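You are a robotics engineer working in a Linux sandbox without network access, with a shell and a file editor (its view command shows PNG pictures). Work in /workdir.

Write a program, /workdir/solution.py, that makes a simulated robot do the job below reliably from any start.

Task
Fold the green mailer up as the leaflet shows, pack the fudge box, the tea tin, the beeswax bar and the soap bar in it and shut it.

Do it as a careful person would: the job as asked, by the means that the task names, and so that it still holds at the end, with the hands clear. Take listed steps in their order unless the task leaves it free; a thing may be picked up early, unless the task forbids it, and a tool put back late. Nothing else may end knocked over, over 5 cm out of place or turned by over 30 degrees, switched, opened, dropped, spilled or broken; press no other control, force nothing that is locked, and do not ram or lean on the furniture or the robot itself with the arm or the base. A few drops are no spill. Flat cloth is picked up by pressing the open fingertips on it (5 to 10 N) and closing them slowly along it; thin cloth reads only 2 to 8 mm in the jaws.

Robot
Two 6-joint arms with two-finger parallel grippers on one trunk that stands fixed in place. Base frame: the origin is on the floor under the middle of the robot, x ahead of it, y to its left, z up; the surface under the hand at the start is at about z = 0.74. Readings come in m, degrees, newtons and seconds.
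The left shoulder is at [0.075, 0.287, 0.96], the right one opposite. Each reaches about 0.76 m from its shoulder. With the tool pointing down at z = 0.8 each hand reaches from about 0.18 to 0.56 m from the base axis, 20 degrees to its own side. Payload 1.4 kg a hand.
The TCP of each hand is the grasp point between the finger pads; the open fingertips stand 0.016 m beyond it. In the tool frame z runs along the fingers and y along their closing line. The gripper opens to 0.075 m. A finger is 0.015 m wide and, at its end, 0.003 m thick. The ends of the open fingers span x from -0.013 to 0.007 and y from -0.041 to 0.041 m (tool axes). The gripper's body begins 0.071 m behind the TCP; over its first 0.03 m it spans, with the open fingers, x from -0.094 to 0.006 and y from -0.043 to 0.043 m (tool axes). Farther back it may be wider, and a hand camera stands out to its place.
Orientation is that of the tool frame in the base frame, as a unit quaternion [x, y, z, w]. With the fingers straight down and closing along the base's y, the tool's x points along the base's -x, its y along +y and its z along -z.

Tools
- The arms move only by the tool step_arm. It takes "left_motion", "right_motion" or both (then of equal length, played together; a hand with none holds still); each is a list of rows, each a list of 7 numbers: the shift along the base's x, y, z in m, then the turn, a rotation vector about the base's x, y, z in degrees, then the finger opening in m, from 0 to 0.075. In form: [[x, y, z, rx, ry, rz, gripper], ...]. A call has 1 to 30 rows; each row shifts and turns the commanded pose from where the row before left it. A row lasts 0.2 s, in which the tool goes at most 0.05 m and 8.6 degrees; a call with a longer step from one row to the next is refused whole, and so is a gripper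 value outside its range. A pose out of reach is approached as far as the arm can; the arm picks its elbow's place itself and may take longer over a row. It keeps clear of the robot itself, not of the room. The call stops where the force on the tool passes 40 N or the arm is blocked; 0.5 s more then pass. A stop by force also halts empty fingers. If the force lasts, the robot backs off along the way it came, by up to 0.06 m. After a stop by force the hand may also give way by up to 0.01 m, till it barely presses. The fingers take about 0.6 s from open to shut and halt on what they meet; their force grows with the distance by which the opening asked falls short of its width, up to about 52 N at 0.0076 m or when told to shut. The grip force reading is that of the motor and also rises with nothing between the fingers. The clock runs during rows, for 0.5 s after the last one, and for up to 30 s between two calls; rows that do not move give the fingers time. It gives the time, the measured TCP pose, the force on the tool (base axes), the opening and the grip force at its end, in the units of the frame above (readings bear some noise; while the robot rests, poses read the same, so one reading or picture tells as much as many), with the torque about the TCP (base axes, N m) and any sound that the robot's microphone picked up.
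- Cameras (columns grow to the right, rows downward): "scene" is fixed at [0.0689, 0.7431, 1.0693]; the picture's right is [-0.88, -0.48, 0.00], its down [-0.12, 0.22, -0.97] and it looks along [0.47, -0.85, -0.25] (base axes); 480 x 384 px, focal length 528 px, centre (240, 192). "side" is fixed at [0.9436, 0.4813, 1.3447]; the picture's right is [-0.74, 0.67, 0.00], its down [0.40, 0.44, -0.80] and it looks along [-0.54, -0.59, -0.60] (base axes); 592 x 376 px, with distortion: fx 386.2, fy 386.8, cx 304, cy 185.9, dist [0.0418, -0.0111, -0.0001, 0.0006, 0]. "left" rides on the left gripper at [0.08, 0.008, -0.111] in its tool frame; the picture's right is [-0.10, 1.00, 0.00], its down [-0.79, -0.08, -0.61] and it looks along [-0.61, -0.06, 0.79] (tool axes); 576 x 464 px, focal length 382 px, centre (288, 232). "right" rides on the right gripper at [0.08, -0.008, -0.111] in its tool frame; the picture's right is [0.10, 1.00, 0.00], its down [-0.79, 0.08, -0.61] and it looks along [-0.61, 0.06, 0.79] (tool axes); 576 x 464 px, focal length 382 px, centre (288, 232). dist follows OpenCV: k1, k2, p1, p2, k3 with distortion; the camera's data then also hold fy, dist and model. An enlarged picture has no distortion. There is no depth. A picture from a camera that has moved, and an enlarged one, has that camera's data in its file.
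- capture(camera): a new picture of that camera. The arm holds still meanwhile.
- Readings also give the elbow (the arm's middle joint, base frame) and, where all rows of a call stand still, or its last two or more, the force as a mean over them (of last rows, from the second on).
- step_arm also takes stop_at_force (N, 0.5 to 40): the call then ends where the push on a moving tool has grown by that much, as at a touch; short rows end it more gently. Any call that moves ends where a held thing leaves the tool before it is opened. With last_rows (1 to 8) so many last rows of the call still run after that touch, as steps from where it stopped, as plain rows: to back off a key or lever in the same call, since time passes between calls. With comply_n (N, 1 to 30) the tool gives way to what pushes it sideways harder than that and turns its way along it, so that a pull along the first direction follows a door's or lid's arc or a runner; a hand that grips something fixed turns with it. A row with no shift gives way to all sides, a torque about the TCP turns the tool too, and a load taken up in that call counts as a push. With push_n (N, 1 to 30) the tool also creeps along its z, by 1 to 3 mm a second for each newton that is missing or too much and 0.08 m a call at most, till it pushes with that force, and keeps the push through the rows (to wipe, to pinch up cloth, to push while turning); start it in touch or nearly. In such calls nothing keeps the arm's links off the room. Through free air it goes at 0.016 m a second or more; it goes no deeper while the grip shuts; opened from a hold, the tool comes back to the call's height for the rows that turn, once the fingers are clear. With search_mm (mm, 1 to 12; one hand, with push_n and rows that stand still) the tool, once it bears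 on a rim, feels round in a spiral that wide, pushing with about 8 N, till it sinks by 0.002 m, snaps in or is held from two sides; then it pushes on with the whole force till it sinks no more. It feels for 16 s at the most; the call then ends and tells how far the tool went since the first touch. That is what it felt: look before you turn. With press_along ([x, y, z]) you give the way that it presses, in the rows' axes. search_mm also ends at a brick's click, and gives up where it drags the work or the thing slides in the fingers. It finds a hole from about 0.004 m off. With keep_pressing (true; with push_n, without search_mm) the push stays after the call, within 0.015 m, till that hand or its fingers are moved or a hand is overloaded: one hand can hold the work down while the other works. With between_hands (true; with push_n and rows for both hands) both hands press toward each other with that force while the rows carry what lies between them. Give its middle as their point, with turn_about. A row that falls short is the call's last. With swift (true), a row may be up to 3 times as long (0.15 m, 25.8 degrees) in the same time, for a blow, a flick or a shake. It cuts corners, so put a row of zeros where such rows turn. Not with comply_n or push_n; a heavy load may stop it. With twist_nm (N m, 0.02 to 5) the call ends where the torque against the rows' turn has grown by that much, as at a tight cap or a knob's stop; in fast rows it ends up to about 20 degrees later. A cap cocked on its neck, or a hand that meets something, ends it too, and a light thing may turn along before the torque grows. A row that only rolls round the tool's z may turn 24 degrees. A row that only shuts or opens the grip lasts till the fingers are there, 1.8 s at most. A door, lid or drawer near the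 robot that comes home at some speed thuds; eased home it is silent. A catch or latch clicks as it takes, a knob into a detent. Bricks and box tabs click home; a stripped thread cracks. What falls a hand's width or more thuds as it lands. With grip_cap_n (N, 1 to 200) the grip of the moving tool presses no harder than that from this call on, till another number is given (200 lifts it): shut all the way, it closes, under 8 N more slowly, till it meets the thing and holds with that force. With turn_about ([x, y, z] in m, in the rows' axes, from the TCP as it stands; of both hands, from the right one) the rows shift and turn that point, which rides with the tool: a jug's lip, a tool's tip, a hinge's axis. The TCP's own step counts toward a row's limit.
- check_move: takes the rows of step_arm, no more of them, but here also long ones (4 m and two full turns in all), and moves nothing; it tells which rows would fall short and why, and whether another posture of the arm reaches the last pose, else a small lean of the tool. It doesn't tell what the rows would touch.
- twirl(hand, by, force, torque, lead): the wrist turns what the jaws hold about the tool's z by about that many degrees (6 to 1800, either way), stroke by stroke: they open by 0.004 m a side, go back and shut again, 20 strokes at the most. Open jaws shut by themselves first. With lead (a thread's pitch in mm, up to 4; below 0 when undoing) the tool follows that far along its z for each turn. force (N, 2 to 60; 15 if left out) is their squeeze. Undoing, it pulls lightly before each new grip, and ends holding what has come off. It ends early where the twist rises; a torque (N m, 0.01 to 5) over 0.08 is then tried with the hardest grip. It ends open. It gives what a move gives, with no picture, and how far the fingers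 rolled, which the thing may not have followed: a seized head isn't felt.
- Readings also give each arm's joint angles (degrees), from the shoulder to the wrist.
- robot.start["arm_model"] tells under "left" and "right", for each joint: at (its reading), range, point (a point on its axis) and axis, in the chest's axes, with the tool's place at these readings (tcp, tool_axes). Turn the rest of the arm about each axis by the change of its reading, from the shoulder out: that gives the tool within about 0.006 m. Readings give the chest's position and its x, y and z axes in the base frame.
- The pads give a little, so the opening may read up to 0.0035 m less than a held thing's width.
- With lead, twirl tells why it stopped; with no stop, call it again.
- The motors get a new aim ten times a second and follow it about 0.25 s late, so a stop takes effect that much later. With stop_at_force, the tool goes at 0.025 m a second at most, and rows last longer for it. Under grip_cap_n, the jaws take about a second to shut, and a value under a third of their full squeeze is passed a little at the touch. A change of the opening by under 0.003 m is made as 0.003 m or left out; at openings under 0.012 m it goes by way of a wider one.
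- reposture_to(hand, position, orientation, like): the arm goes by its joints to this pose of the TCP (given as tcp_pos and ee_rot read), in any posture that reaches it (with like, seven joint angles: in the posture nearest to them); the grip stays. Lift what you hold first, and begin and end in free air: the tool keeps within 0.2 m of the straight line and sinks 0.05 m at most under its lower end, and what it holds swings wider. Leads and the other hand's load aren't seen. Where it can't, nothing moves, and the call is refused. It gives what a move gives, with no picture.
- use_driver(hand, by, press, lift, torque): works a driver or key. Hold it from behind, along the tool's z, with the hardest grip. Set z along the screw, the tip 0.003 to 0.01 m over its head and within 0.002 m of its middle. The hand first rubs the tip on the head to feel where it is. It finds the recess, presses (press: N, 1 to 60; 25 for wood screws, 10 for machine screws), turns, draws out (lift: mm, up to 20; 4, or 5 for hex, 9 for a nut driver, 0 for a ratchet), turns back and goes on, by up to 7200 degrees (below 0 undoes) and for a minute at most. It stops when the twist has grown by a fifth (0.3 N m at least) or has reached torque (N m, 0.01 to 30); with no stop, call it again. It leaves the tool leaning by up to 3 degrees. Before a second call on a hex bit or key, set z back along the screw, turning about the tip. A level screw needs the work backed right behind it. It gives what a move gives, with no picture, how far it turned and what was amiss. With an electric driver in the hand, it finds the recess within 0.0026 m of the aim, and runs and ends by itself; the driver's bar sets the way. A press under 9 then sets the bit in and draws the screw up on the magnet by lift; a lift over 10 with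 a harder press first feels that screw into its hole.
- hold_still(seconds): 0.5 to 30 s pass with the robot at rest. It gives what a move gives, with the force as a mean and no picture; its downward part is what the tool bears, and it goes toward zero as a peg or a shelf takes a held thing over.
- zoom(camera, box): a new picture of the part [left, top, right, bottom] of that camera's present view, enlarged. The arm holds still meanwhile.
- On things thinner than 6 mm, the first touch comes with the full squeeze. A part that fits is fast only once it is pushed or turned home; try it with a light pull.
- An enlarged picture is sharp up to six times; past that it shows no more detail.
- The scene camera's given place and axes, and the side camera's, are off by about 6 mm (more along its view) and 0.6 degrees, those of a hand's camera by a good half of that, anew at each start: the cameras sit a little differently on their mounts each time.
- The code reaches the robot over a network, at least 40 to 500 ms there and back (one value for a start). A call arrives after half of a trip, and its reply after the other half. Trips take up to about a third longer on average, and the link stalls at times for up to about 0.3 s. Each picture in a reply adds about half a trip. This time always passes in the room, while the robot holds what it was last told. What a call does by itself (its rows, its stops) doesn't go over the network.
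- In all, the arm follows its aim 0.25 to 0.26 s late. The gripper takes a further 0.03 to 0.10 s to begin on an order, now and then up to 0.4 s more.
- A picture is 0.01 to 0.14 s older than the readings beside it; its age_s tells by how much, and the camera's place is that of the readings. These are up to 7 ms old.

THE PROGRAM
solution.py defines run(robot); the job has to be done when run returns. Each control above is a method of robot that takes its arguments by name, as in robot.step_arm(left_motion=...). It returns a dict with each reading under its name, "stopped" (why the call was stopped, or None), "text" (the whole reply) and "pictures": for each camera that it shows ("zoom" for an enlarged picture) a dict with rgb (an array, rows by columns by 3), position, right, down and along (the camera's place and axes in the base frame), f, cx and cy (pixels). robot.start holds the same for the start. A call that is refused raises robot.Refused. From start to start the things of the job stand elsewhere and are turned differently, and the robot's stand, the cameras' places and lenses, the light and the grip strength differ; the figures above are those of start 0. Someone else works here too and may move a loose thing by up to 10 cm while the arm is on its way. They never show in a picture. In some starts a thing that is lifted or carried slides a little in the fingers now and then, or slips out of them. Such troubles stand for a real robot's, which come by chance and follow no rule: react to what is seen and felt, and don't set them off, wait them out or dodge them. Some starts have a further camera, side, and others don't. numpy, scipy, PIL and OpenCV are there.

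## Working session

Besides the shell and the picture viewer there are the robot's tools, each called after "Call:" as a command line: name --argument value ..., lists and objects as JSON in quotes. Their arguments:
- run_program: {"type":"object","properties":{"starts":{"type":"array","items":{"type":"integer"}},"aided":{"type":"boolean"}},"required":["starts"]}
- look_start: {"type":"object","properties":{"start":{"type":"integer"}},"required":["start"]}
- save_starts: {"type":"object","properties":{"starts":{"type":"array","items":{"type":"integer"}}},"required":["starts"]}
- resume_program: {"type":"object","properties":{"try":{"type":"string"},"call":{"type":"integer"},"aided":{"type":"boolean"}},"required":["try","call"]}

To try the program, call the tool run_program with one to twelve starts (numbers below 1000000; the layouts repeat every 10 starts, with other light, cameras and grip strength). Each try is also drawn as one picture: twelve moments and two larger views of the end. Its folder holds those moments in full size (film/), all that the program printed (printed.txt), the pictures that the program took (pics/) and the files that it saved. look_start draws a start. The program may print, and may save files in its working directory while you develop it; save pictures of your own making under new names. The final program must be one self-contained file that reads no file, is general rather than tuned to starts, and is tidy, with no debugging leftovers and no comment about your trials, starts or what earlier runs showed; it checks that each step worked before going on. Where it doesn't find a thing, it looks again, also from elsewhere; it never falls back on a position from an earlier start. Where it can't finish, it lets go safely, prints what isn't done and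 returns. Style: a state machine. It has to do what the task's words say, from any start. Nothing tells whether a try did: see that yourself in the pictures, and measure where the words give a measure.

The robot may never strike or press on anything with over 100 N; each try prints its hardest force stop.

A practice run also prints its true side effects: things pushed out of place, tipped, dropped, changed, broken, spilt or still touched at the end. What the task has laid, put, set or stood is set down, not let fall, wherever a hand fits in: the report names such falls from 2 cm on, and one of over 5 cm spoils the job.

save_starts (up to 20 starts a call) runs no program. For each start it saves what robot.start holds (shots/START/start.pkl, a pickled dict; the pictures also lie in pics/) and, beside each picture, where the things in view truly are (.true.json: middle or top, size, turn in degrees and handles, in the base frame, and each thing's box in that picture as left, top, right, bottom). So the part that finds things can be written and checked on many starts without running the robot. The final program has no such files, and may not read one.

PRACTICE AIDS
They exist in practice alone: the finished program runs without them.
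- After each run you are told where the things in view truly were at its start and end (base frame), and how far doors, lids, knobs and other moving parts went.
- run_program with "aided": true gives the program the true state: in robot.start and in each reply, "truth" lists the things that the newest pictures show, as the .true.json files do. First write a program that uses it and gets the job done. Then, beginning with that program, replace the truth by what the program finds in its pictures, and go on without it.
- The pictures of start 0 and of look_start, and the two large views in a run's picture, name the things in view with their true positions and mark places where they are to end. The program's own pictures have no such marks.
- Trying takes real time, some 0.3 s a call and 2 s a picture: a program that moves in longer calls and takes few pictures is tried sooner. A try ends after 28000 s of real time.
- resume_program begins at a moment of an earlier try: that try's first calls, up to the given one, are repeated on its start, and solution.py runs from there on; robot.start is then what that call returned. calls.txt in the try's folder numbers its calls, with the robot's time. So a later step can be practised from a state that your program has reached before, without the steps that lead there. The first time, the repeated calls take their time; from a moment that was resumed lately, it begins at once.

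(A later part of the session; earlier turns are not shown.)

```bash
cd /workdir; cat dev/e_rig.py; cat lv
```

```text
# ---------------------------------------------------------------- the robot

HIGH = 0.975
JOINT_STEP = np.radians([5, 5, 6, 8, 8, 8])


class Trouble(Exception):
    """A step did not work."""


class Stop:
    """A point on a hand's way: the fingertips' frame, their opening, and the force they should exert."""

    def __init__(self, frame, grip=None, force=(0, 0, 0), torque=(0, 0, 0)):
        self.frame = Frame(frame.origin, frame.axes * [1, np.sign(np.linalg.det(frame.axes)), 1])
        self.grip, self.load = grip, np.r_[force, torque].astype(float)


def raised(stop, height):
    return Stop(stop.frame.shifted(height * Z), stop.grip)


def withdrawn(stop, length):
    return Stop(stop.frame @ Frame((0, 0, -length)), stop.grip)


class Rig:
    """Moves the arms by their true fingertip frames, and takes pictures with corrected cameras."""

    def __init__(self, robot):
        self.robot = robot
        self.arms = {name: Arm(name, robot.start) for name in SIDE}
        self.left, self.right = self.arms.values()
        self.fixed = {name: {k: v for k, v in picture.items() if k != "rgb"} | {"size": picture["rgb"].shape[1::-1]}
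                      for name, picture in robot.start["pictures"].items() if name not in SIDE}
        self.corrections = {name: np.zeros(6) for name in self.fixed}
        self.clicks, self.slips, self.table_colours = 0, 0, {}

    def other(self, arm):
        return self.right if arm is self.left else self.left

    def absorb(self, reply):
        self.clicks += sum(line.count("click") for line in reply["text"].splitlines() if line.startswith("heard"))
        for arm in self.arms.values():
            arm.read(reply)

    def row(self, arm, angles, grip, load):
        """The row that takes the arm's command on to a new aim."""
        arm.sense = np.clip(arm.sense + (angles - arm.wanted) / 0.004, -1, 1)
        arm.wanted, arm.grip, arm.load = angles, grip, load
        jacobian = arm.jacobian(arm.wanted)[1]
        command = arm.wanted + arm.trim + arm.drag * arm.sense + jacobian.T @ arm.load / STIFFNESS
        arm.command = np.clip(command, arm.range[:, 0] + 0.005, arm.range[:, 1] - 0.005)
        frame = arm.chain(arm.command)[0]
        step = (frame @ TIP.inverse()).minus(arm.sent @ TIP.inverse())
        arm.sent = frame
        return np.r_[step[:3], np.degrees(step[3:]), min(arm.grip, OPEN)]

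    def send(self, aims, **options):
        """Take the arms through their aims (joint angles, opening, load), a row each; tells how many were passed."""
        rows, origin = {arm.name + "_motion": [] for arm in aims}, []
        for count, together in enumerate(zip(*aims.values())):
            steps = [self.row(arm, *aim) for arm, aim in zip(aims, together)]
            parts = int(max(max(np.linalg.norm(s[:3]) / 0.048, np.linalg.norm(s[3:6]) / 8.4) for s in steps)) + 1
            origin += [count] * parts
            for motion, step in zip(rows.values(), steps):
                motion += [[*map(float, step[:6] / parts), float(step[6])]] * parts
        for i in range(0, len(origin), 30):
            reply = self.robot.step_arm(**{name: motion[i:i + 30] for name, motion in rows.items()}, **options)
            self.absorb(reply)
            lost = re.search(r"row (\d+) \((\w+) hand\).*left the tool", reply["stopped"] or "")
            if lost and (self.arms[lost[2]].grip > 0 or self.arms[lost[2]].gap > 0.0008):
                self.slips += 1
                for arm in self.arms.values():
                    arm.sent = arm.reading
                return origin[min(i + int(lost[1]), len(origin)) - 1]
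            if reply["stopped"] or "out of reach" in reply["text"]:
                for arm in self.arms.values():
                    if reply["stopped"] or arm in aims and not arm.load.any():
                        arm.lose_track()
                raise Trouble(f"the arm stopped short: {reply['stopped'] or 'out of reach'}")
        return origin[-1] + 1

    def move(self, ways, speed=0.15, rest=1, **options):
        """Take each arm through its stops; the arms pass their stops together. `speed` is in m/s."""
        ways = {arm: way if isinstance(way, list) else [way] for arm, way in ways.items()}
        plans = {arm: [] for arm in ways}
        lasts = {arm: Stop(arm.goal, arm.grip, *arm.load.reshape(2, 3)) for arm in ways}
        for stops in zip(*ways.values()):
            count = 1
            for last, stop in zip(lasts.values(), stops):
                step = stop.frame.minus(last.frame)
                length = max(np.linalg.norm(step[:3]), 0.2 * np.linalg.norm(step[3:]), 0.003 * np.linalg.norm(stop.load - last.load))
                length = max(length, abs(stop.grip - last.grip) / 2 if stop.grip and last.grip else 0)
                count = max(count, int(np.ceil(length / (0.2 * speed) - 0.05)))
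            for arm, stop in zip(ways, stops):
                last, plan = lasts[arm], plans[arm]
                grip = last.grip if stop.grip is None else stop.grip
                for share in np.arange(1, count + 1) / count:
                    load = last.load + share * (stop.load - last.load)
                    q, miss = arm.angles_for(last.frame.blend(stop.frame, share), plan[-1][0] if plan else None, load)
                    if miss > 0.012 and share == 1:
                        raise Trouble(f"the {arm.name} hand cannot reach {stop.frame.origin.round(3)}")
                    plan.append((q, last.grip + share * (grip - last.grip) if grip and last.grip else grip, load))
                lasts[arm] = Stop(stop.frame, grip, *stop.load.reshape(2, 3))
        self.play(plans, rest, **options)

    def travel(self, stops, rest=0):
        """Swing each arm to a stop through free air, joint by joint."""
        for arm in stops:
            self.resume(arm)
        ends = {arm: arm.posture(stop.frame) for arm, stop in stops.items()}
        if any(miss > 0.008 for _, miss in ends.values()):
            raise Trouble("a hand cannot reach its place")
        count = 1 + int(max(np.abs((q - arm.wanted) / JOINT_STEP).max() for arm, (q, _) in ends.items()))
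        self.play({arm: [(q, arm.grip if stops[arm].grip is None else stops[arm].grip, np.zeros(6))
                         for q in arm.sweep(end, count)] for arm, (end, _) in ends.items()}, rest)

    def play(self, plans, rest, **options):
        """Run through each arm's aims and stay for `rest` rows; go on where open fingers have merely lost touch."""
        plans = {arm: plan + plan[-1:] * rest for arm, plan in plans.items()}
        for _ in range(4):
            total, passed = len(next(iter(plans.values()))), self.send(plans, **options)
            if passed == total:
                return
            plans = {arm: plans.get(arm, [(arm.wanted, arm.grip, arm.load)] * total)[passed:] for arm in self.arms.values()}
        raise Trouble("the fingers keep losing touch")

    def resume(self, arm, beyond=0.004):
        """In free air: give an arm that is astray its command outright, since rows that fall short leave that unknown."""
        if arm.miss >= beyond:
            arm.sent = arm.chain(arm.command)[0]
            tcp = arm.sent @ TIP.inverse()
            self.absorb(self.robot.reposture_to(
                hand=arm.name, position=tcp.origin.tolist(), orientation=Rotation.from_matrix(tcp.axes).as_quat().tolist(),
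                like=np.degrees(np.insert(arm.command, 2, 0)).tolist()))

    def settle(self, *arms, within=0.001):
        """In free air: correct the commands till the fingertips are where they are wanted."""
        before = {arm: (arm.trim.copy(), arm.drag.copy()) for arm in arms}
        for arm in arms:
            self.resume(arm)
        for _ in range(4):
            astray = [arm for arm in arms if arm.miss > within]
            if not astray:
                return
            for arm in astray:
                arm.learn()
            self.play({arm: [(arm.wanted, arm.grip, arm.load)] for arm in astray}, 1)
        if max(arm.miss for arm in arms) > 0.006:
            for arm in arms:
                arm.trim, arm.drag = before[arm]
            raise Trouble("something is in the way of a hand")

    def pinch(self, spots, back=0.045, aside=0.0, rise=0.03):
        """Bring each hand's open fingers from `back` and `aside` round the card at its spot, and shut them on it."""
        ready = {arm: Stop(withdrawn(spot, back).frame.shifted(aside * arm.side * Y), spot.grip) for arm, spot in spots.items()}
        self.travel({arm: raised(withdrawn(spot, 0.005), rise) for arm, spot in ready.items()})
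        self.move(ready, 0.15, rest=2)
        self.settle(*spots, within=0.003)
        self.move(spots, 0.08)
        self.move({arm: Stop(spot.frame, SHUT) for arm, spot in spots.items()}, rest=4)
        self.check_pinch(*spots)

    def check_pinch(self, *arms):
        for arm in arms:
            if not 0.0009 < arm.gap < 0.007:
                raise Trouble(f"the {arm.name} hand has not got the card")

    def back_off(self):
        """Unload the low hands, then open them, and draw them out and up."""
        spots = {arm: Stop(arm.tip if arm.load.any() else arm.goal, np.clip(arm.gap + 0.008, 0.03, OPEN))
                 for arm in self.arms.values() if arm.goal.origin[2] < HIGH - 0.005 or arm.gap < 0.02}
        if spots:
            self.move({arm: Stop(spot.frame) for arm, spot in spots.items()}, 0.1, rest=2)
            self.move(spots, 0.1, rest=3, grip_cap_n=200)
        for arm, spot in spots.items():
            out = withdrawn(spot, 0.05)
            for stop in (out, raised(out, np.clip(HIGH - out.frame.origin[2], 0, 0.08))):
                with suppress(Trouble):
                    self.move({arm: stop}, 0.1, rest=0)

    def look(self, arm):
        """A view from the arm's own camera; it notes the joints, for learning the arm's errors."""
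        picture = self.robot.capture(camera=arm.name)["pictures"][arm.name]
        arm.q = arm.solve(camera_frame(picture) @ arm.mount.inverse(), arm.q)[0]
        view = View(picture, arm.tip @ arm.true_mount(arm.error), (0.0015, np.radians(0.3)))
        view.q, view.lag, view.gap = arm.q.copy(), arm.command - arm.q, arm.gap
        view.hide(arm.tip @ finger_hulls(arm.gap), 16)
        view.hide(self.other(arm).hulls(), 6)
        if arm.name not in self.table_colours:
            self.table_colours[arm.name] = view.lightest_wood()
        view.table_colour = self.table_colours[arm.name]
        return view

    def watch(self, name, points=None):
        """A view from a fixed camera, enlarged to hold `points`."""
        camera = self.fixed[name]
        frame = camera_frame(camera).nudged(self.corrections[name])
        box = np.r_[0, 0, camera["size"]]
        if points is not None:
            local = frame.inverse() @ points
            pixels = local[:, :2] / np.maximum(local[:, 2:], 0.05) * camera["f"] + [camera["cx"], camera["cy"]]
            low, high = np.maximum(pixels.min(0) - 8, 0), np.minimum(pixels.max(0) + 8, camera["size"])
            if (high - low > 20).all():
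                box = np.r_[low, high]
        picture = self.robot.zoom(camera=name, box=[int(b) for b in box])["pictures"]["zoom"]
        view = View(picture, frame, (0.001, np.radians(0.1)))
        view.hide(self.left.hulls() + self.right.hulls(), 6)
        return view
#!/bin/sh
# full log between two calls: lv pattern from to [width]
d=$(ls -d /workdir/runs/$1* | tail -1); awk -v a=$2 -v b=$3 '{ if (match($0,/[\[@][0-9]+[\] ]/) && RSTART<22 && $0 !~ /^ (loc|put|scan|see)/) n=substr($0,RSTART+1,RLENGTH-2)+0; if (n>=a && n<=b) print }' $d/log.txt | sed 's/  */ /g; s/\[ /[/g' | cut -c1-${4:-220}
```

```bash
cd /workdir; ./lv 105_start86 432 456 260; echo; sed -n 445,454p runs/105_start86/calls.txt | cut -c1-300; grep -n 'error\|calib' runs/105_start86/log.txt | head -8 | cut -c1-250
```

```text
 [432] .stand_back travel lr | 395 -2 741 -90.0 Rtop=89 LfE=82 RfE=90 Router=90 Rinner=90 LbE=72
 see 386 -3 -90 t0 err [-9 -1] -0 sh 0.58 front=90 back=90 LfE=82 LbE=72 Lwing=-7(0) RfE=90 RbE=90 Router=90 Rtop=90 Rinner=90 Rwing=-5(-1)
 [435] .raise_side travel l | 395 -2 741 -90.0 LfE=82 LbE=72 Rtop=89 RfE=90 Router=90
 [436] .pinch travel r | 395 -2 741 -90.0 Rtop=89 RfE=90 Rinner=90 Router=90 front=90 RbE=90
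 [437] .pinch r [76. -64.9 80.9] m[2 2 1] r0 g40.0 F2/0 | 395 -2 741 -90.0 RfE=90 Rtop=89 Rinner=90 Router=90 front=90 RbE=90
 [438] .pinch r [58.3 -65.4 39.6] m[3 1 0] r0 g40.0 F2/0 | 395 -2 741 -90.0 RfE=90 front=90 Rinner=90 Rtop=89 Router=90 RbE=90 back=88
 [439] .pinch r [56.5 -65.4 39.7] m[1 1 0] r0 g2.3 F2/60 | 398 -2 742 -91.0 RfE=90 front=90 Rinner=90 Rtop=89 Router=90 RbE=90 back=88
 [440] .raise_side l [-269.2 -19.6 31.9] m[-1 1 0] r1 g0.0 F3/41 | 398 -2 742 -91.0 RfE=90 front=90 Rinner=90 Rtop=89 Router=90 RbE=90 back=88
 [441] .raise_side r [59.6 -41.3 91.6] m[5 -1 -1] r1 g2.5 F5/60 | 401 -6 770 -91.0 t23 RfE=90 front=90 Rinner=90 Rtop=89 Router=90 RbE=90 back=88
 [442] .raise_side l [-222.4 -26.6 12.8] m[-5 2 -1] r1 g0.0 F5/41 | 401 -10 769 -91.0 t23 RfE=90 front=90 Rinner=90 Rtop=89 Router=90 RbE=90 LfE=82
 [443] .raise_side r [60.9 -65.9 41.1] m[6 4 2] r2 g2.5 P[-1 1 -13] F11/60 ; l [-218.9 -16.6 21.2] m[-4 -2 -3] r1 g0.0 F5/41 | 400 -9 746 -93.0 t4 Linner=6 RfE=90 front=90 Ltop=7 Rinner=90 Rtop=89 Router=90 Louter=12 RbE=90 LfE=82
 [444] .raise_side l [-183.7 -3.2 74.3] m[-5 -3 -5] r2 g0.0 P[3 1 0] F6/41 | 402 -10 745 -94.0 t3 Linner=14 RfE=90 Ltop=23 front=88 Rinner=90 Rtop=89 Router=90 Louter=27 LfE=82 LbE=74
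 [445] .raise_side r [60.3 -62.8 41.1] m[5 3 2] r2 g2.5 P[-1 0 -14] F15/60 ; l [-127.1 15.2 110.4] m[3 -1 4] r1 g0.0 P[1 1 -1] F2/40 | 402 -11 742 -94.0 RfE=90 front=90 Rinner=90 Rtop=89 Router=90 LfE=81 LbE=74 Ltop=27
 [446] .raise_side l [-108.5 12. 102.9] m[2 -4 -1] r1 g13.0 P[0 0 0] F3/0 | 402 -11 742 -94.0 RfE=90 front=90 Rinner=90 Rtop=89 Router=90 LfE=81 LbE=74 Louter=7 Ltop=27
 [447] .roll_side l [-95.7 8.7 63.2] m[-2 -7 -7] r2 g59.8 P[0 0 0] F3/0 ; r [60.9 -63.1 41.1] m[6 4 2] r2 g2.5 P[-1 0 -12] F10/60 | 402 -10 743 -94.0 t1 LfE=81 RfE=90 LbE=74 front=90 Louter=7 Rinner=90 Rtop=89 Router=90 Ltop=27
 [448] .end_roll l [-111.9 -5.4 7.4] m[-13 -22 -3] r5 g31.7 P[2 9 -13] F18/0 | 402 -10 741 -94.0 LfE=81 RfE=90 Ltop=27 front=89 LbE=74 Rinner=90 Rtop=89 Router=90
 [449] .press_tabs l [-106.7 2.3 12.8] m[-2 -16 -4] r3 g2.2 F5/60 | 404 -4 743 -93.0 t1 LfE=88 Louter=6 RfE=90 LbE=74 front=89 Ltop=27 Rinner=90 Rtop=89 Router=90
 [450] .carry l [-106.8 20.8 8.9] m[1 -20 -8] r4 g2.1 F8/60 ; r [54.4 -46.8 40.8] m[2 -2 1] r3 g2.5 P[0 1 -12] F12/60 | 419 -6 741 -95.0 LfE=87 Louter=6 RfE=90 LbE=74 front=90 Ltop=27 Rinner=91 Rtop=89 Router=90
 [451] .press_tabs l [-103.9 8. 12.7] m[1 -10 -4] r2 g10.1 F4/0 | 419 -6 741 -95.0 LfE=83 Louter=6 LbE=74 RfE=90 front=90 Ltop=27 Rinner=91 Rtop=89 Router=90
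 [452] stopped in row 14 (left hand): the arm was blocked (reset) [0.0, 0.1, 2.1] [-0.9, 0.1, 0.4]
 [453] .end_roll l [-97.8 15.6 14.1] m[5 -2 -1] r1 g30.2 F7/0 | 419 -5 742 -94.0 LfE=75 Louter=6 LbE=66 RfE=90 front=90 Ltop=27 Rinner=91 Rtop=89 Router=90
 [454] .end_roll l [-122.6 -14.3 93.6] m[-1 -15 -13] r3 g74.7 F3/0 | 418 -4 742 -94.0 RfE=90 front=90 LfE=72 Rinner=91 Rtop=89 Router=90 LbE=60 Louter=6 Ltop=27
!! roll sides: the arm stopped short: stopped in row 14 (left hand): the 
== roll_sides @454
 [455] .back_off l [-122.8 -14. 93.4] m[-2 -14 -13] r3 g74.7 F3/0 ; r [58.5 -68.5 40.3] m[1 1 0] r1 g2.5 F2/60 | 419 -5 741 -93.0 RfE=90 front=90 LfE=72 Rinner=91 Rtop=89 Router=90 LbE=60 Louter=6 Ltop=27
 [456] .back_off l [-122.7 -13.9 93.6] m[-1 -14 -13] r3 g74.7 F2/0 ; r [58.7 -68.4 40.4] m[1 1 0] r1 g30.6 F2/0 | 419 -5 741 -93.0 RfE=90 front=90 LfE=72 Rinner=91 Rtop=89 Router=90 LbE=60 Louter=6 Ltop=27

445 851.9 s step_arm
446 853.3 s step_arm
447 854.9 s step_arm
448 858.3 s step_arm
449 860.1 s step_arm
450 861.5 s step_arm
451 863.3 s step_arm
452 867.4 s step_arm
453 868.7 s step_arm
454 871.3 s step_arm
3:== calibrate @3
18:== calibrate @37
136:== recalibrate @202
```

```bash
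cd /workdir; ./lv 105_start89 636 720 230
```

```text
 [637] .stand_back travel lr | 370 -2 741 -88.0 Lwing=53 Rwing=54 Ltop=88 Rtop=88 Louter=90 RfE=90 LfE=90 Router=90 Linner=91 Rinner=91
 see 372 -3 -88 t0 err [2 -1] -0 sh 0.53 front=90 back=90 tuck=50 LfE=90 LbE=90 Louter=90 Ltop=90 Linner=90 Lwing=51 RfE=90 RbE=90 Router=90 Rtop=90 Rinner=90 Rwing=53
== start_wings @639
== finish_wings @639
 [641] .finish_wings travel lr | 370 -2 741 -88.0 Lwing=53 Rwing=54 Ltop=88 Rtop=88 LbE=90 RbE=90 Louter=90 Linner=91 Router=90 Rinner=91
 [642] .finish_wings l [-130. 65.1 137. ] m[-2 3 0] r1 g34.1 F5/0 ; r [128. 64.1 139. ] m[0 2 2] r1 g34.6 F5/0 | 370 -2 741 -88.0 Lwing=53 Rwing=54 Ltop=88 Rtop=88 LbE=90 RbE=90 Louter=90 Router=90 Linner=91 Rinner=91
 [644] .finish_wings l [-108.9 54.9 137. ] m[0 1 0] r0 g47.0 P[0 -1 0] F4/0 ; r [109.5 56.5 140.7] m[1 2 3] r1 g47.5 P[-2 0 0] F4/0 | 370 -2 741 -88.0 Lwing=69 Rwing=62 Ltop=88 Rtop=88 LbE=90 RbE=90 lid=2 Louter=90 Linner=91 Route
 [645] .finish_wings l [-97.5 51.4 137.2] m[0 -1 0] r0 g51.1 P[1 0 0] F5/0 ; r [98.5 53. 139.4] m[1 1 2] r0 g50.5 P[-2 -1 0] F5/1 | 370 -2 741 -88.0 Lwing=87 Rwing=78 Ltop=88 Rtop=88 lid=2 LbE=90 RbE=90 Linner=91 Louter=90 tuck=48
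 [646] .finish_wings l [-84.8 50.8 135.5] m[0 0 -2] r0 g51.2 P[2 0 0] F6/0 ; r [85. 52.4 136.9] m[0 2 0] r1 g50.6 P[-2 0 0] F6/0 | 370 -2 741 -88.0 Lwing=106 Rwing=100 Ltop=88 Rtop=88 LbE=90 RbE=90 tuck=48 Linner=91 Rinner=91
 [647] .finish_wings l [-74.7 54.4 136. ] m[-3 3 -1] r0 g42.2 P[3 1 -1] F6/0 ; r [75.9 54.9 137.6] m[5 4 0] r1 g42.0 P[-4 0 -1] F7/1 | 370 -2 741 -88.0 Lwing=123 Rwing=117 lid=-2 Rtop=88 Ltop=88 tuck=48 RbE=90 LbE=90 Linner=91 Rin
 [648] .finish_wings l [-63.5 58.3 135.4] m[-4 3 -2] r1 g31.4 P[2 0 0] F6/1 ; r [65.7 59.9 137.1] m[6 4 0] r1 g31.1 P[-3 0 0] F5/0 | 372 -1 741 -88.0 Lwing=143 Rwing=138 lid=-2 tuck=48 Rtop=88 Ltop=88 RbE=90 LbE=90 Rinner=91 Linne
 [649] .finish_wings l [-57.6 62.3 135. ] m[-4 0 -2] r1 g16.6 F5/0 ; r [59.2 65.3 136.3] m[6 3 -1] r1 g16.2 F5/0 | 371 -2 741 -87.0 Rwing=161 Lwing=163 lid=-2 tuck=48 Rtop=88 Ltop=88 RbE=90 LbE=90 back=90 Rinner=91
 [650] JUMP green mailer 20 0
 [650] .finish_wings l [-111. 51.8 134.9] m[-1 -2 -2] r0 g52.1 F6/0 ; r [110.7 54.4 134.3] m[1 1 -3] r1 g52.0 F6/0 | 373 18 741 -87.0 Lwing=100 Rwing=84 Ltop=88 Rtop=88 LbE=90 RbE=90 Linner=91 tuck=48 Louter=90
 [651] .finish_wings l [-153.5 54.5 134.4] m[0 -1 -3] r1 g46.1 F5/0 ; r [153.2 57.1 136.9] m[-1 1 0] r1 g46.0 F5/0 | 373 18 741 -87.0 Lwing=87 Rwing=84 Ltop=88 LbE=90 Rtop=88 Louter=90 Linner=91 RbE=90 Router=90
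 [653] .stand_back travel lr | 373 18 741 -87.0 Lwing=87 Ltop=88 Rwing=84 Louter=90 LfE=90 Linner=91 Rtop=88 tuck=48 LbE=90 RfE=90
 see 375 17 -87 t0 err [2 -1] 0 sh 0.55 front=90 back=90 tuck=50 LfE=90 LbE=90 Louter=90 Ltop=90 Linner=90 Lwing=85 RfE=90 RbE=90 Router=90 Rtop=90 Rinner=90 Rwing=83
== finish_wings @655
== shut_lid @655
 [656] .pinch travel l | 373 18 741 -87.0 Lwing=87 Ltop=88 LfE=90 Linner=91 Louter=90 LbE=90 tuck=48 front=90 back=89
 [657] .pinch l [-104.3 -9. 139.8] m[0 -3 -4] r1 g40.0 F2/0 | 373 18 741 -87.0 Lwing=87 Ltop=88 Linner=91 LfE=90 Louter=90 LbE=90 tuck=48 front=90 back=89
 [660] .pinch l [-99.1 33.6 124.4] m[1 -2 -1] r0 g40.0 F4/0 | 373 18 741 -87.0 Lwing=87 Ltop=88 Linner=91 Louter=90 LbE=90 LfE=90 tuck=48 back=89 front=90
 [661] .pinch l [-99.2 34.3 124.4] m[1 -1 -1] r0 g2.0 F2/58 | 372 15 741 -88.0 Lwing=85 Ltop=88 Linner=91 Louter=90 LbE=90 LfE=90 tuck=48 back=90 front=90
 [662] .squeeze_tuck l [-98. 35.8 126.4] m[2 0 1] r1 g2.2 P[0 -1 -3] F5/58 | 372 15 741 -88.0 Lwing=85 Ltop=88 Linner=91 Louter=90 LbE=90 LfE=90 tuck=48 back=90 front=90
 [663] .squeeze_tuck travel r | 372 15 741 -88.0 Lwing=85 tuck=48 Ltop=88 Linner=91 Louter=90 LbE=90 LfE=90 back=89 Rwing=84
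 [664] .squeeze_tuck r [19.8 64.6 228.5] m[0 0 0] r0 g32.6 F6/0 | 372 15 741 -88.0 Lwing=85 tuck=48 Ltop=88 Linner=91 Louter=90 LbE=90 LfE=90 Rwing=84 back=89
 [665] .squeeze_tuck r [19.4 67.5 214.1] m[-1 3 4] r1 g32.6 P[-1 0 -1] F3/0 | 372 15 741 -88.0 Lwing=85 tuck=52 Ltop=88 Linner=91 Louter=90 LbE=90 LfE=90 Rwing=84 back=89
 [666] .squeeze_tuck r [22.6 68.3 203.8] m[3 7 3] r2 g38.6 P[-1 -1 -4] F7/0 | 372 15 741 -88.0 Lwing=85 tuck=72 Ltop=88 Linner=91 Louter=90 LbE=90 Rwing=84 LfE=90 back=89
 [667] .squeeze_tuck r [19.9 64.6 197.5] m[0 6 6] r2 g38.6 P[-1 -1 -6] F10/0 | 372 15 741 -88.0 Lwing=85 tuck=87 Ltop=88 Linner=91 Louter=90 LbE=90 Rwing=84 LfE=90 back=89
 [668] .squeeze_tuck r [20.5 64.9 189.4] m[1 8 4] r2 g38.8 P[-1 -1 -8] F8/1 | 372 15 741 -88.0 Lwing=85 tuck=106 Ltop=88 Rwing=84 Linner=91 Louter=90 LbE=90 LfE=90 back=90
 [669] .squeeze_tuck r [22.1 64.3 183.9] m[2 8 4] r2 g34.9 P[-1 -1 -9] F8/1 | 373 15 741 -87.0 Lwing=85 tuck=119 Ltop=88 Rwing=84 Linner=91 Louter=90 LbE=90 LfE=90 back=90
 [670] .squeeze_tuck r [24.1 58.2 170. ] m[4 2 -6] r1 g32.2 P[0 0 -7] F8/2 | 373 15 742 -87.0 Lwing=85 tuck=134 Ltop=88 Rwing=84 Linner=91 Louter=90 LbE=90 LfE=90 Rtop=88
 [671] .squeeze_tuck l [-99.5 34.5 124.3] m[1 -1 -1] r1 g2.2 F3/58 | 373 15 742 -87.0 Lwing=85 tuck=134 Ltop=88 Rwing=84 Linner=91 Louter=90 LbE=90 LfE=90 Rtop=88
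 [672] .squeeze_tuck l [-99.4 34.6 124.4] m[1 -1 -1] r1 g18.1 F2/0 | 373 15 741 -88.0 Lwing=85 tuck=134 Ltop=88 Rwing=84 Linner=91 Louter=90 LbE=90 LfE=90 Rtop=88
 [673] .squeeze_tuck l [-105.3 -24.9 158.8] m[1 4 5] r1 g18.1 F4/0 | 373 15 741 -88.0 tuck=134 Rwing=84 Lwing=85 Ltop=88 LfE=90 Linner=91 Louter=90 Rtop=88 back=89
 [675] .squeeze_tuck travel l | 373 15 741 -88.0 tuck=135 Rwing=84 Lwing=85 Rtop=88 back=89 RbE=90 Rinner=91 Router=90 RfE=90
 [676] .shut_lid r [24.2 41.9 162.3] m[4 4 -10] r1 g32.2 P[0 0 -1] F5/2 | 372 15 741 -88.0 tuck=139 lid=5 Rwing=84 Rtop=88 Lwing=85 back=91 RbE=90 Rinner=91 Router=90 RfE=90
 [677] .shut_lid r [24.5 9.3 156.2] m[5 9 2] r2 g32.2 P[-1 -1 -3] F6/2 | 365 13 741 -90.0 tuck=138 lid=17 Rwing=84 Rtop=88 Lwing=85 back=91 Rinner=91 RbE=90 Router=90 front=90
 [678] .shut_lid r [23.1 -17.5 135.4] m[3 9 10] r2 g32.3 P[-4 2 -7] F5/3 | 365 13 741 -90.0 tuck=138 lid=36 Rwing=86 Rtop=88 front=90 Rinner=91 Router=90 RfE=90 Lwing=86 back=91
 [679] .shut_lid r [22.8 -27.3 121.6] m[3 7 10] r2 g32.4 P[-5 4 -8] F5/3 | 365 13 741 -90.0 tuck=138 lid=46 Rwing=88 Rtop=88 front=90 Rinner=91 RfE=90 Router=90 back=91 RbE=90
 [680] .shut_lid r [21.9 -34.5 104.2] m[2 5 5] r1 g32.4 P[-2 2 -5] F7/3 | 365 13 741 -90.0 tuck=139 lid=57 Rwing=88 Rtop=88 front=90 RfE=90 Rinner=91 Router=90 RbE=90 back=91
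 [681] .shut_lid r [21.6 -39.9 90.2] m[2 2 2] r0 g32.5 P[-1 1 -3] F5/4 | 365 13 741 -90.0 tuck=138 lid=66 front=90 Rwing=88 Rtop=88 RfE=90 Rinner=91 Router=90 RbE=90 back=91
 [682] JUMP green mailer 21 2
 [682] .shut_lid r [11.5 -24.3 114.9] m[-8 23 21] r7 g33.0 P[-3 -2 -9] F10/18 | 381 26 741 -88.0 tuck=125 lid=59 Rwing=88 Rtop=88 front=90 RfE=90 Rinner=91 Router=90 RbE=90 back=91
 [683] JUMP green mailer 36 0
 [683] .press_home r [4.5 19.2 125.8] m[-15 60 41] r16 g17.8 P[-2 -5 -11] F12/35 | 396 34 773 -88.0 t29 tuck=143 lid=80 front=90 Rwing=89 Rtop=88 RfE=90 Rinner=91 Router=90 RbE=90 back=89
 [684] .press_home r [3.6 22.6 121.3] m[-16 65 46] r18 g17.8 P[-2 -6 -14] F16/36 | 397 34 775 -88.0 t31 tuck=143 front=90 lid=86 Rwing=88 Rtop=88 RfE=90 Rinner=92 Router=90 RbE=90 back=86
 [685] .press_home r [4.3 22.8 114.4] m[-16 66 48] r18 g17.8 P[-4 -5 -20] F23/36 | 397 34 775 -88.0 t31 tuck=142 front=90 lid=88 Rtop=88 Rwing=88 RfE=90 Rinner=92 Router=90 RbE=90 back=84
 [686] .press_home r [2.6 24.6 116. ] m[-17 68 49] r18 g17.8 P[-3 -5 -26] F28/35 | 397 34 775 -88.0 t31 tuck=142 front=90 lid=88 Rtop=88 Rwing=88 RfE=90 Rinner=92 Router=90 RbE=90 back=84
 [687] .press_home r [4.5 21.6 120.7] m[-15 64 47] r17 g17.8 F6/35 | 397 35 776 -88.0 t32 tuck=143 front=90 lid=85 Rwing=89 RfE=90 Rtop=87 Rinner=92 Router=90 RbE=90 back=87
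 [688] JUMP green mailer 68 1
 [688] .press_home r [19.3 -27.7 161.8] m[-1 15 8] r4 g15.1 F3/9 | 341 17 741 -87.0 tuck=146 lid=31 Rwing=84 Rtop=87 Lwing=87 back=89 Rinner=92 Router=90 RbE=90 front=90
 [690] .stand_back travel lr | 341 17 741 -87.0 Lwing=87 Ltop=88 Rwing=87 Louter=90 Rtop=87 Linner=92 LbE=90 LfE=90 tuck=87 Router=90
 see 344 18 -87 t0 err [3 1] 0 sh 0.47 front=90 back=90 lid=39 tuck=89 LfE=90 LbE=90 Louter=90 Ltop=90 Linner=90 Lwing=88 RfE=90 RbE=90 Router=90 Rtop=90 Rinner=90 Rwing=85
== shut_lid @693
 [695] .squeeze_tuck travel r | 341 17 741 -87.0 tuck=87 lid=40 Rwing=87 Rtop=87 Lwing=87 front=90 Rinner=92 RfE=90 Router=90 Ltop=88
 [696] .squeeze_tuck r [20.1 -20.9 174. ] m[0 0 0] r0 g40.0 F3/0 | 341 17 741 -87.0 tuck=87 lid=40 Rwing=87 Rtop=87 Lwing=87 front=90 Rinner=92 RfE=90 Router=90 back=89
 [697] .squeeze_tuck r [19.2 -24.8 157.1] m[-1 -4 1] r1 g40.0 P[-1 1 -2] F3/0 | 341 17 741 -87.0 tuck=89 lid=45 Rwing=88 Rtop=87 front=90 Lwing=88 Rinner=92 RfE=90 Router=90 back=89
 [698] .squeeze_tuck r [27.4 -35.1 139.3] m[7 -15 -16] r4 g40.0 P[1 1 0] F5/0 | 341 16 741 -87.0 tuck=90 lid=51 Rwing=88 Rtop=87 front=90 RfE=90 Rinner=92 Router=90 Lwing=88 RbE=90
 [699] .squeeze_tuck r [26.7 -33.4 140.8] m[7 -12 -14] r4 g40.0 P[0 1 0] F5/0 | 341 16 741 -87.0 tuck=90 lid=51 Rwing=88 Rtop=87 front=90 RfE=90 Rinner=92 Router=90 Lwing=88 RbE=90
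 [700] .squeeze_tuck r [21.9 -27.9 143.8] m[2 -9 -6] r2 g37.1 P[0 1 -1] F5/0 | 344 17 741 -86.0 tuck=91 lid=51 Rwing=88 Rtop=87 front=90 Rinner=92 RfE=90 Router=90 Lwing=88 RbE=90
 [701] .squeeze_tuck r [15.5 -17.2 150.7] m[-4 -1 5] r1 g34.1 P[-1 1 -1] F4/0 | 351 19 741 -87.0 tuck=90 lid=50 Rwing=88 Rtop=87 front=90 Lwing=88 Rinner=92 RfE=90 Router=90 back=89
 [702] .squeeze_tuck r [15.2 -18.5 146.4] m[-5 -5 4] r2 g34.1 P[0 1 -2] F5/1 | 352 19 741 -87.0 tuck=90 lid=52 Rwing=88 Rtop=87 front=90 Lwing=88 Rinner=92 RfE=90 Router=90 back=89
 [703] .shut_lid r [26.8 -34.1 116.4] m[7 -8 -9] r2 g31.4 P[-1 1 -2] F4/1 | 355 17 741 -86.0 tuck=92 lid=62 Rwing=88 front=90 Rtop=87 RfE=90 Rinner=92 Router=90 RbE=90 Lwing=88
 [704] .shut_lid r [27.2 -40.3 103.9] m[7 -6 -8] r2 g32.8 P[-1 1 -3] F3/0 | 357 18 741 -86.0 tuck=86 lid=68 front=90 Rwing=88 Rtop=87 RfE=90 Rinner=92 Router=90 RbE=90 Lwing=88
 [705] .shut_lid r [27.4 -43.4 88.5] m[7 -4 -11] r3 g32.8 P[2 -1 1] F4/0 | 357 18 741 -86.0 tuck=86 front=90 lid=75 Rwing=89 RfE=90 Rtop=87 Rinner=92 Router=90 RbE=90 back=90
 [706] .shut_lid r [26. -47.7 78.9] m[6 -5 -9] r2 g32.9 P[-1 1 -3] F4/1 | 357 18 741 -86.0 tuck=86 front=91 lid=78 Rwing=89 RfE=90 Rtop=87 Rinner=92 Router=90 RbE=90 back=91
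 [707] .shut_lid r [27.4 -53. 85.7] m[7 -6 -8] r2 g29.0 P[-1 0 -2] F6/0 | 356 17 741 -86.0 tuck=77 front=91 lid=82 Rwing=89 RfE=90 Rtop=87 Rinner=92 Router=90 RbE=90 back=91
 [708] .press_home r [27.3 -49.5 80.5] m[7 -8 -4] r2 g14.0 P[-2 1 -5] F8/0 | 354 17 741 -87.0 tuck=68 front=91 lid=85 RfE=90 Rtop=87 Rwing=89 Rinner=92 Router=90 RbE=90 back=91
 [709] .press_home r [26.5 -49.7 77.1] m[7 -7 1] r2 g13.9 P[-4 1 -11] F13/0 | 354 17 741 -87.0 tuck=53 front=91 lid=86 RfE=90 Rtop=87 Rwing=89 Rinner=92 Router=90 RbE=90 back=91
 [710] .press_home r [25.7 -48.5 76.2] m[6 -5 9] r2 g13.7 P[-7 1 -20] F24/0 | 354 17 741 -87.0 tuck=45 front=91 lid=87 RfE=90 Rtop=87 Rwing=89 Rinner=92 Router=90 RbE=90 back=91
 [711] .press_home r [25.9 -50.3 72.4] m[6 -7 6] r2 g13.6 P[-6 1 -24] F27/0 | 354 17 741 -87.0 tuck=39 front=91 lid=87 RfE=90 Rtop=87 Rwing=89 Rinner=92 Router=90 RbE=90 back=91
 [712] .press_home r [21. -41.3 79.3] m[1 1 5] r1 g14.2 F2/0 | 359 21 741 -87.0 tuck=65 front=91 lid=85 Rtop=87 Rwing=89 RfE=90 Rinner=92 Router=90 RbE=90 back=91
 [713] .press_home r [20.6 -40.3 157. ] m[1 2 3] r1 g14.2 F2/0 | 359 21 741 -87.0 tuck=65 lid=56 Rwing=88 Rtop=87 front=91 RfE=90 Rinner=92 Router=90 Lwing=88 RbE=90
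 [714] .stand_back travel lr | 359 21 741 -87.0 Lwing=88 Ltop=88 Louter=90 Rwing=88 LfE=90 Linner=92 LbE=90 Rtop=87 tuck=65 Router=90
 see 362 25 -87 t0 err [3 4] -0 sh 0.36 front=90 back=90 lid=58 tuck=61(65) LfE=90 LbE=90 Louter=90 Ltop=90 Linner=90 Lwing=90 RfE=90 RbE=90 Router=90 Rtop=90 Rinner=90 Rwing=93(88)
 see 362 25 -87 t0 err [3 4] -0 sh 0.36 front=90 back=90 lid=58 tuck=61(65) LfE=90 LbE=90 Louter=90 Ltop=90 Linner=90 Lwing=90 RfE=90 RbE=90 Router=90 Rtop=90 Rinner=90 Rwing=93(88)
== shut_lid @719
 [720] .squeeze_tuck travel r | 359 21 741 -87.0 tuck=65 lid=56 Rwing=88 front=91 Rtop=87 Lwing=88 RfE=90 Rinner=92 Router=90 Ltop=88
```

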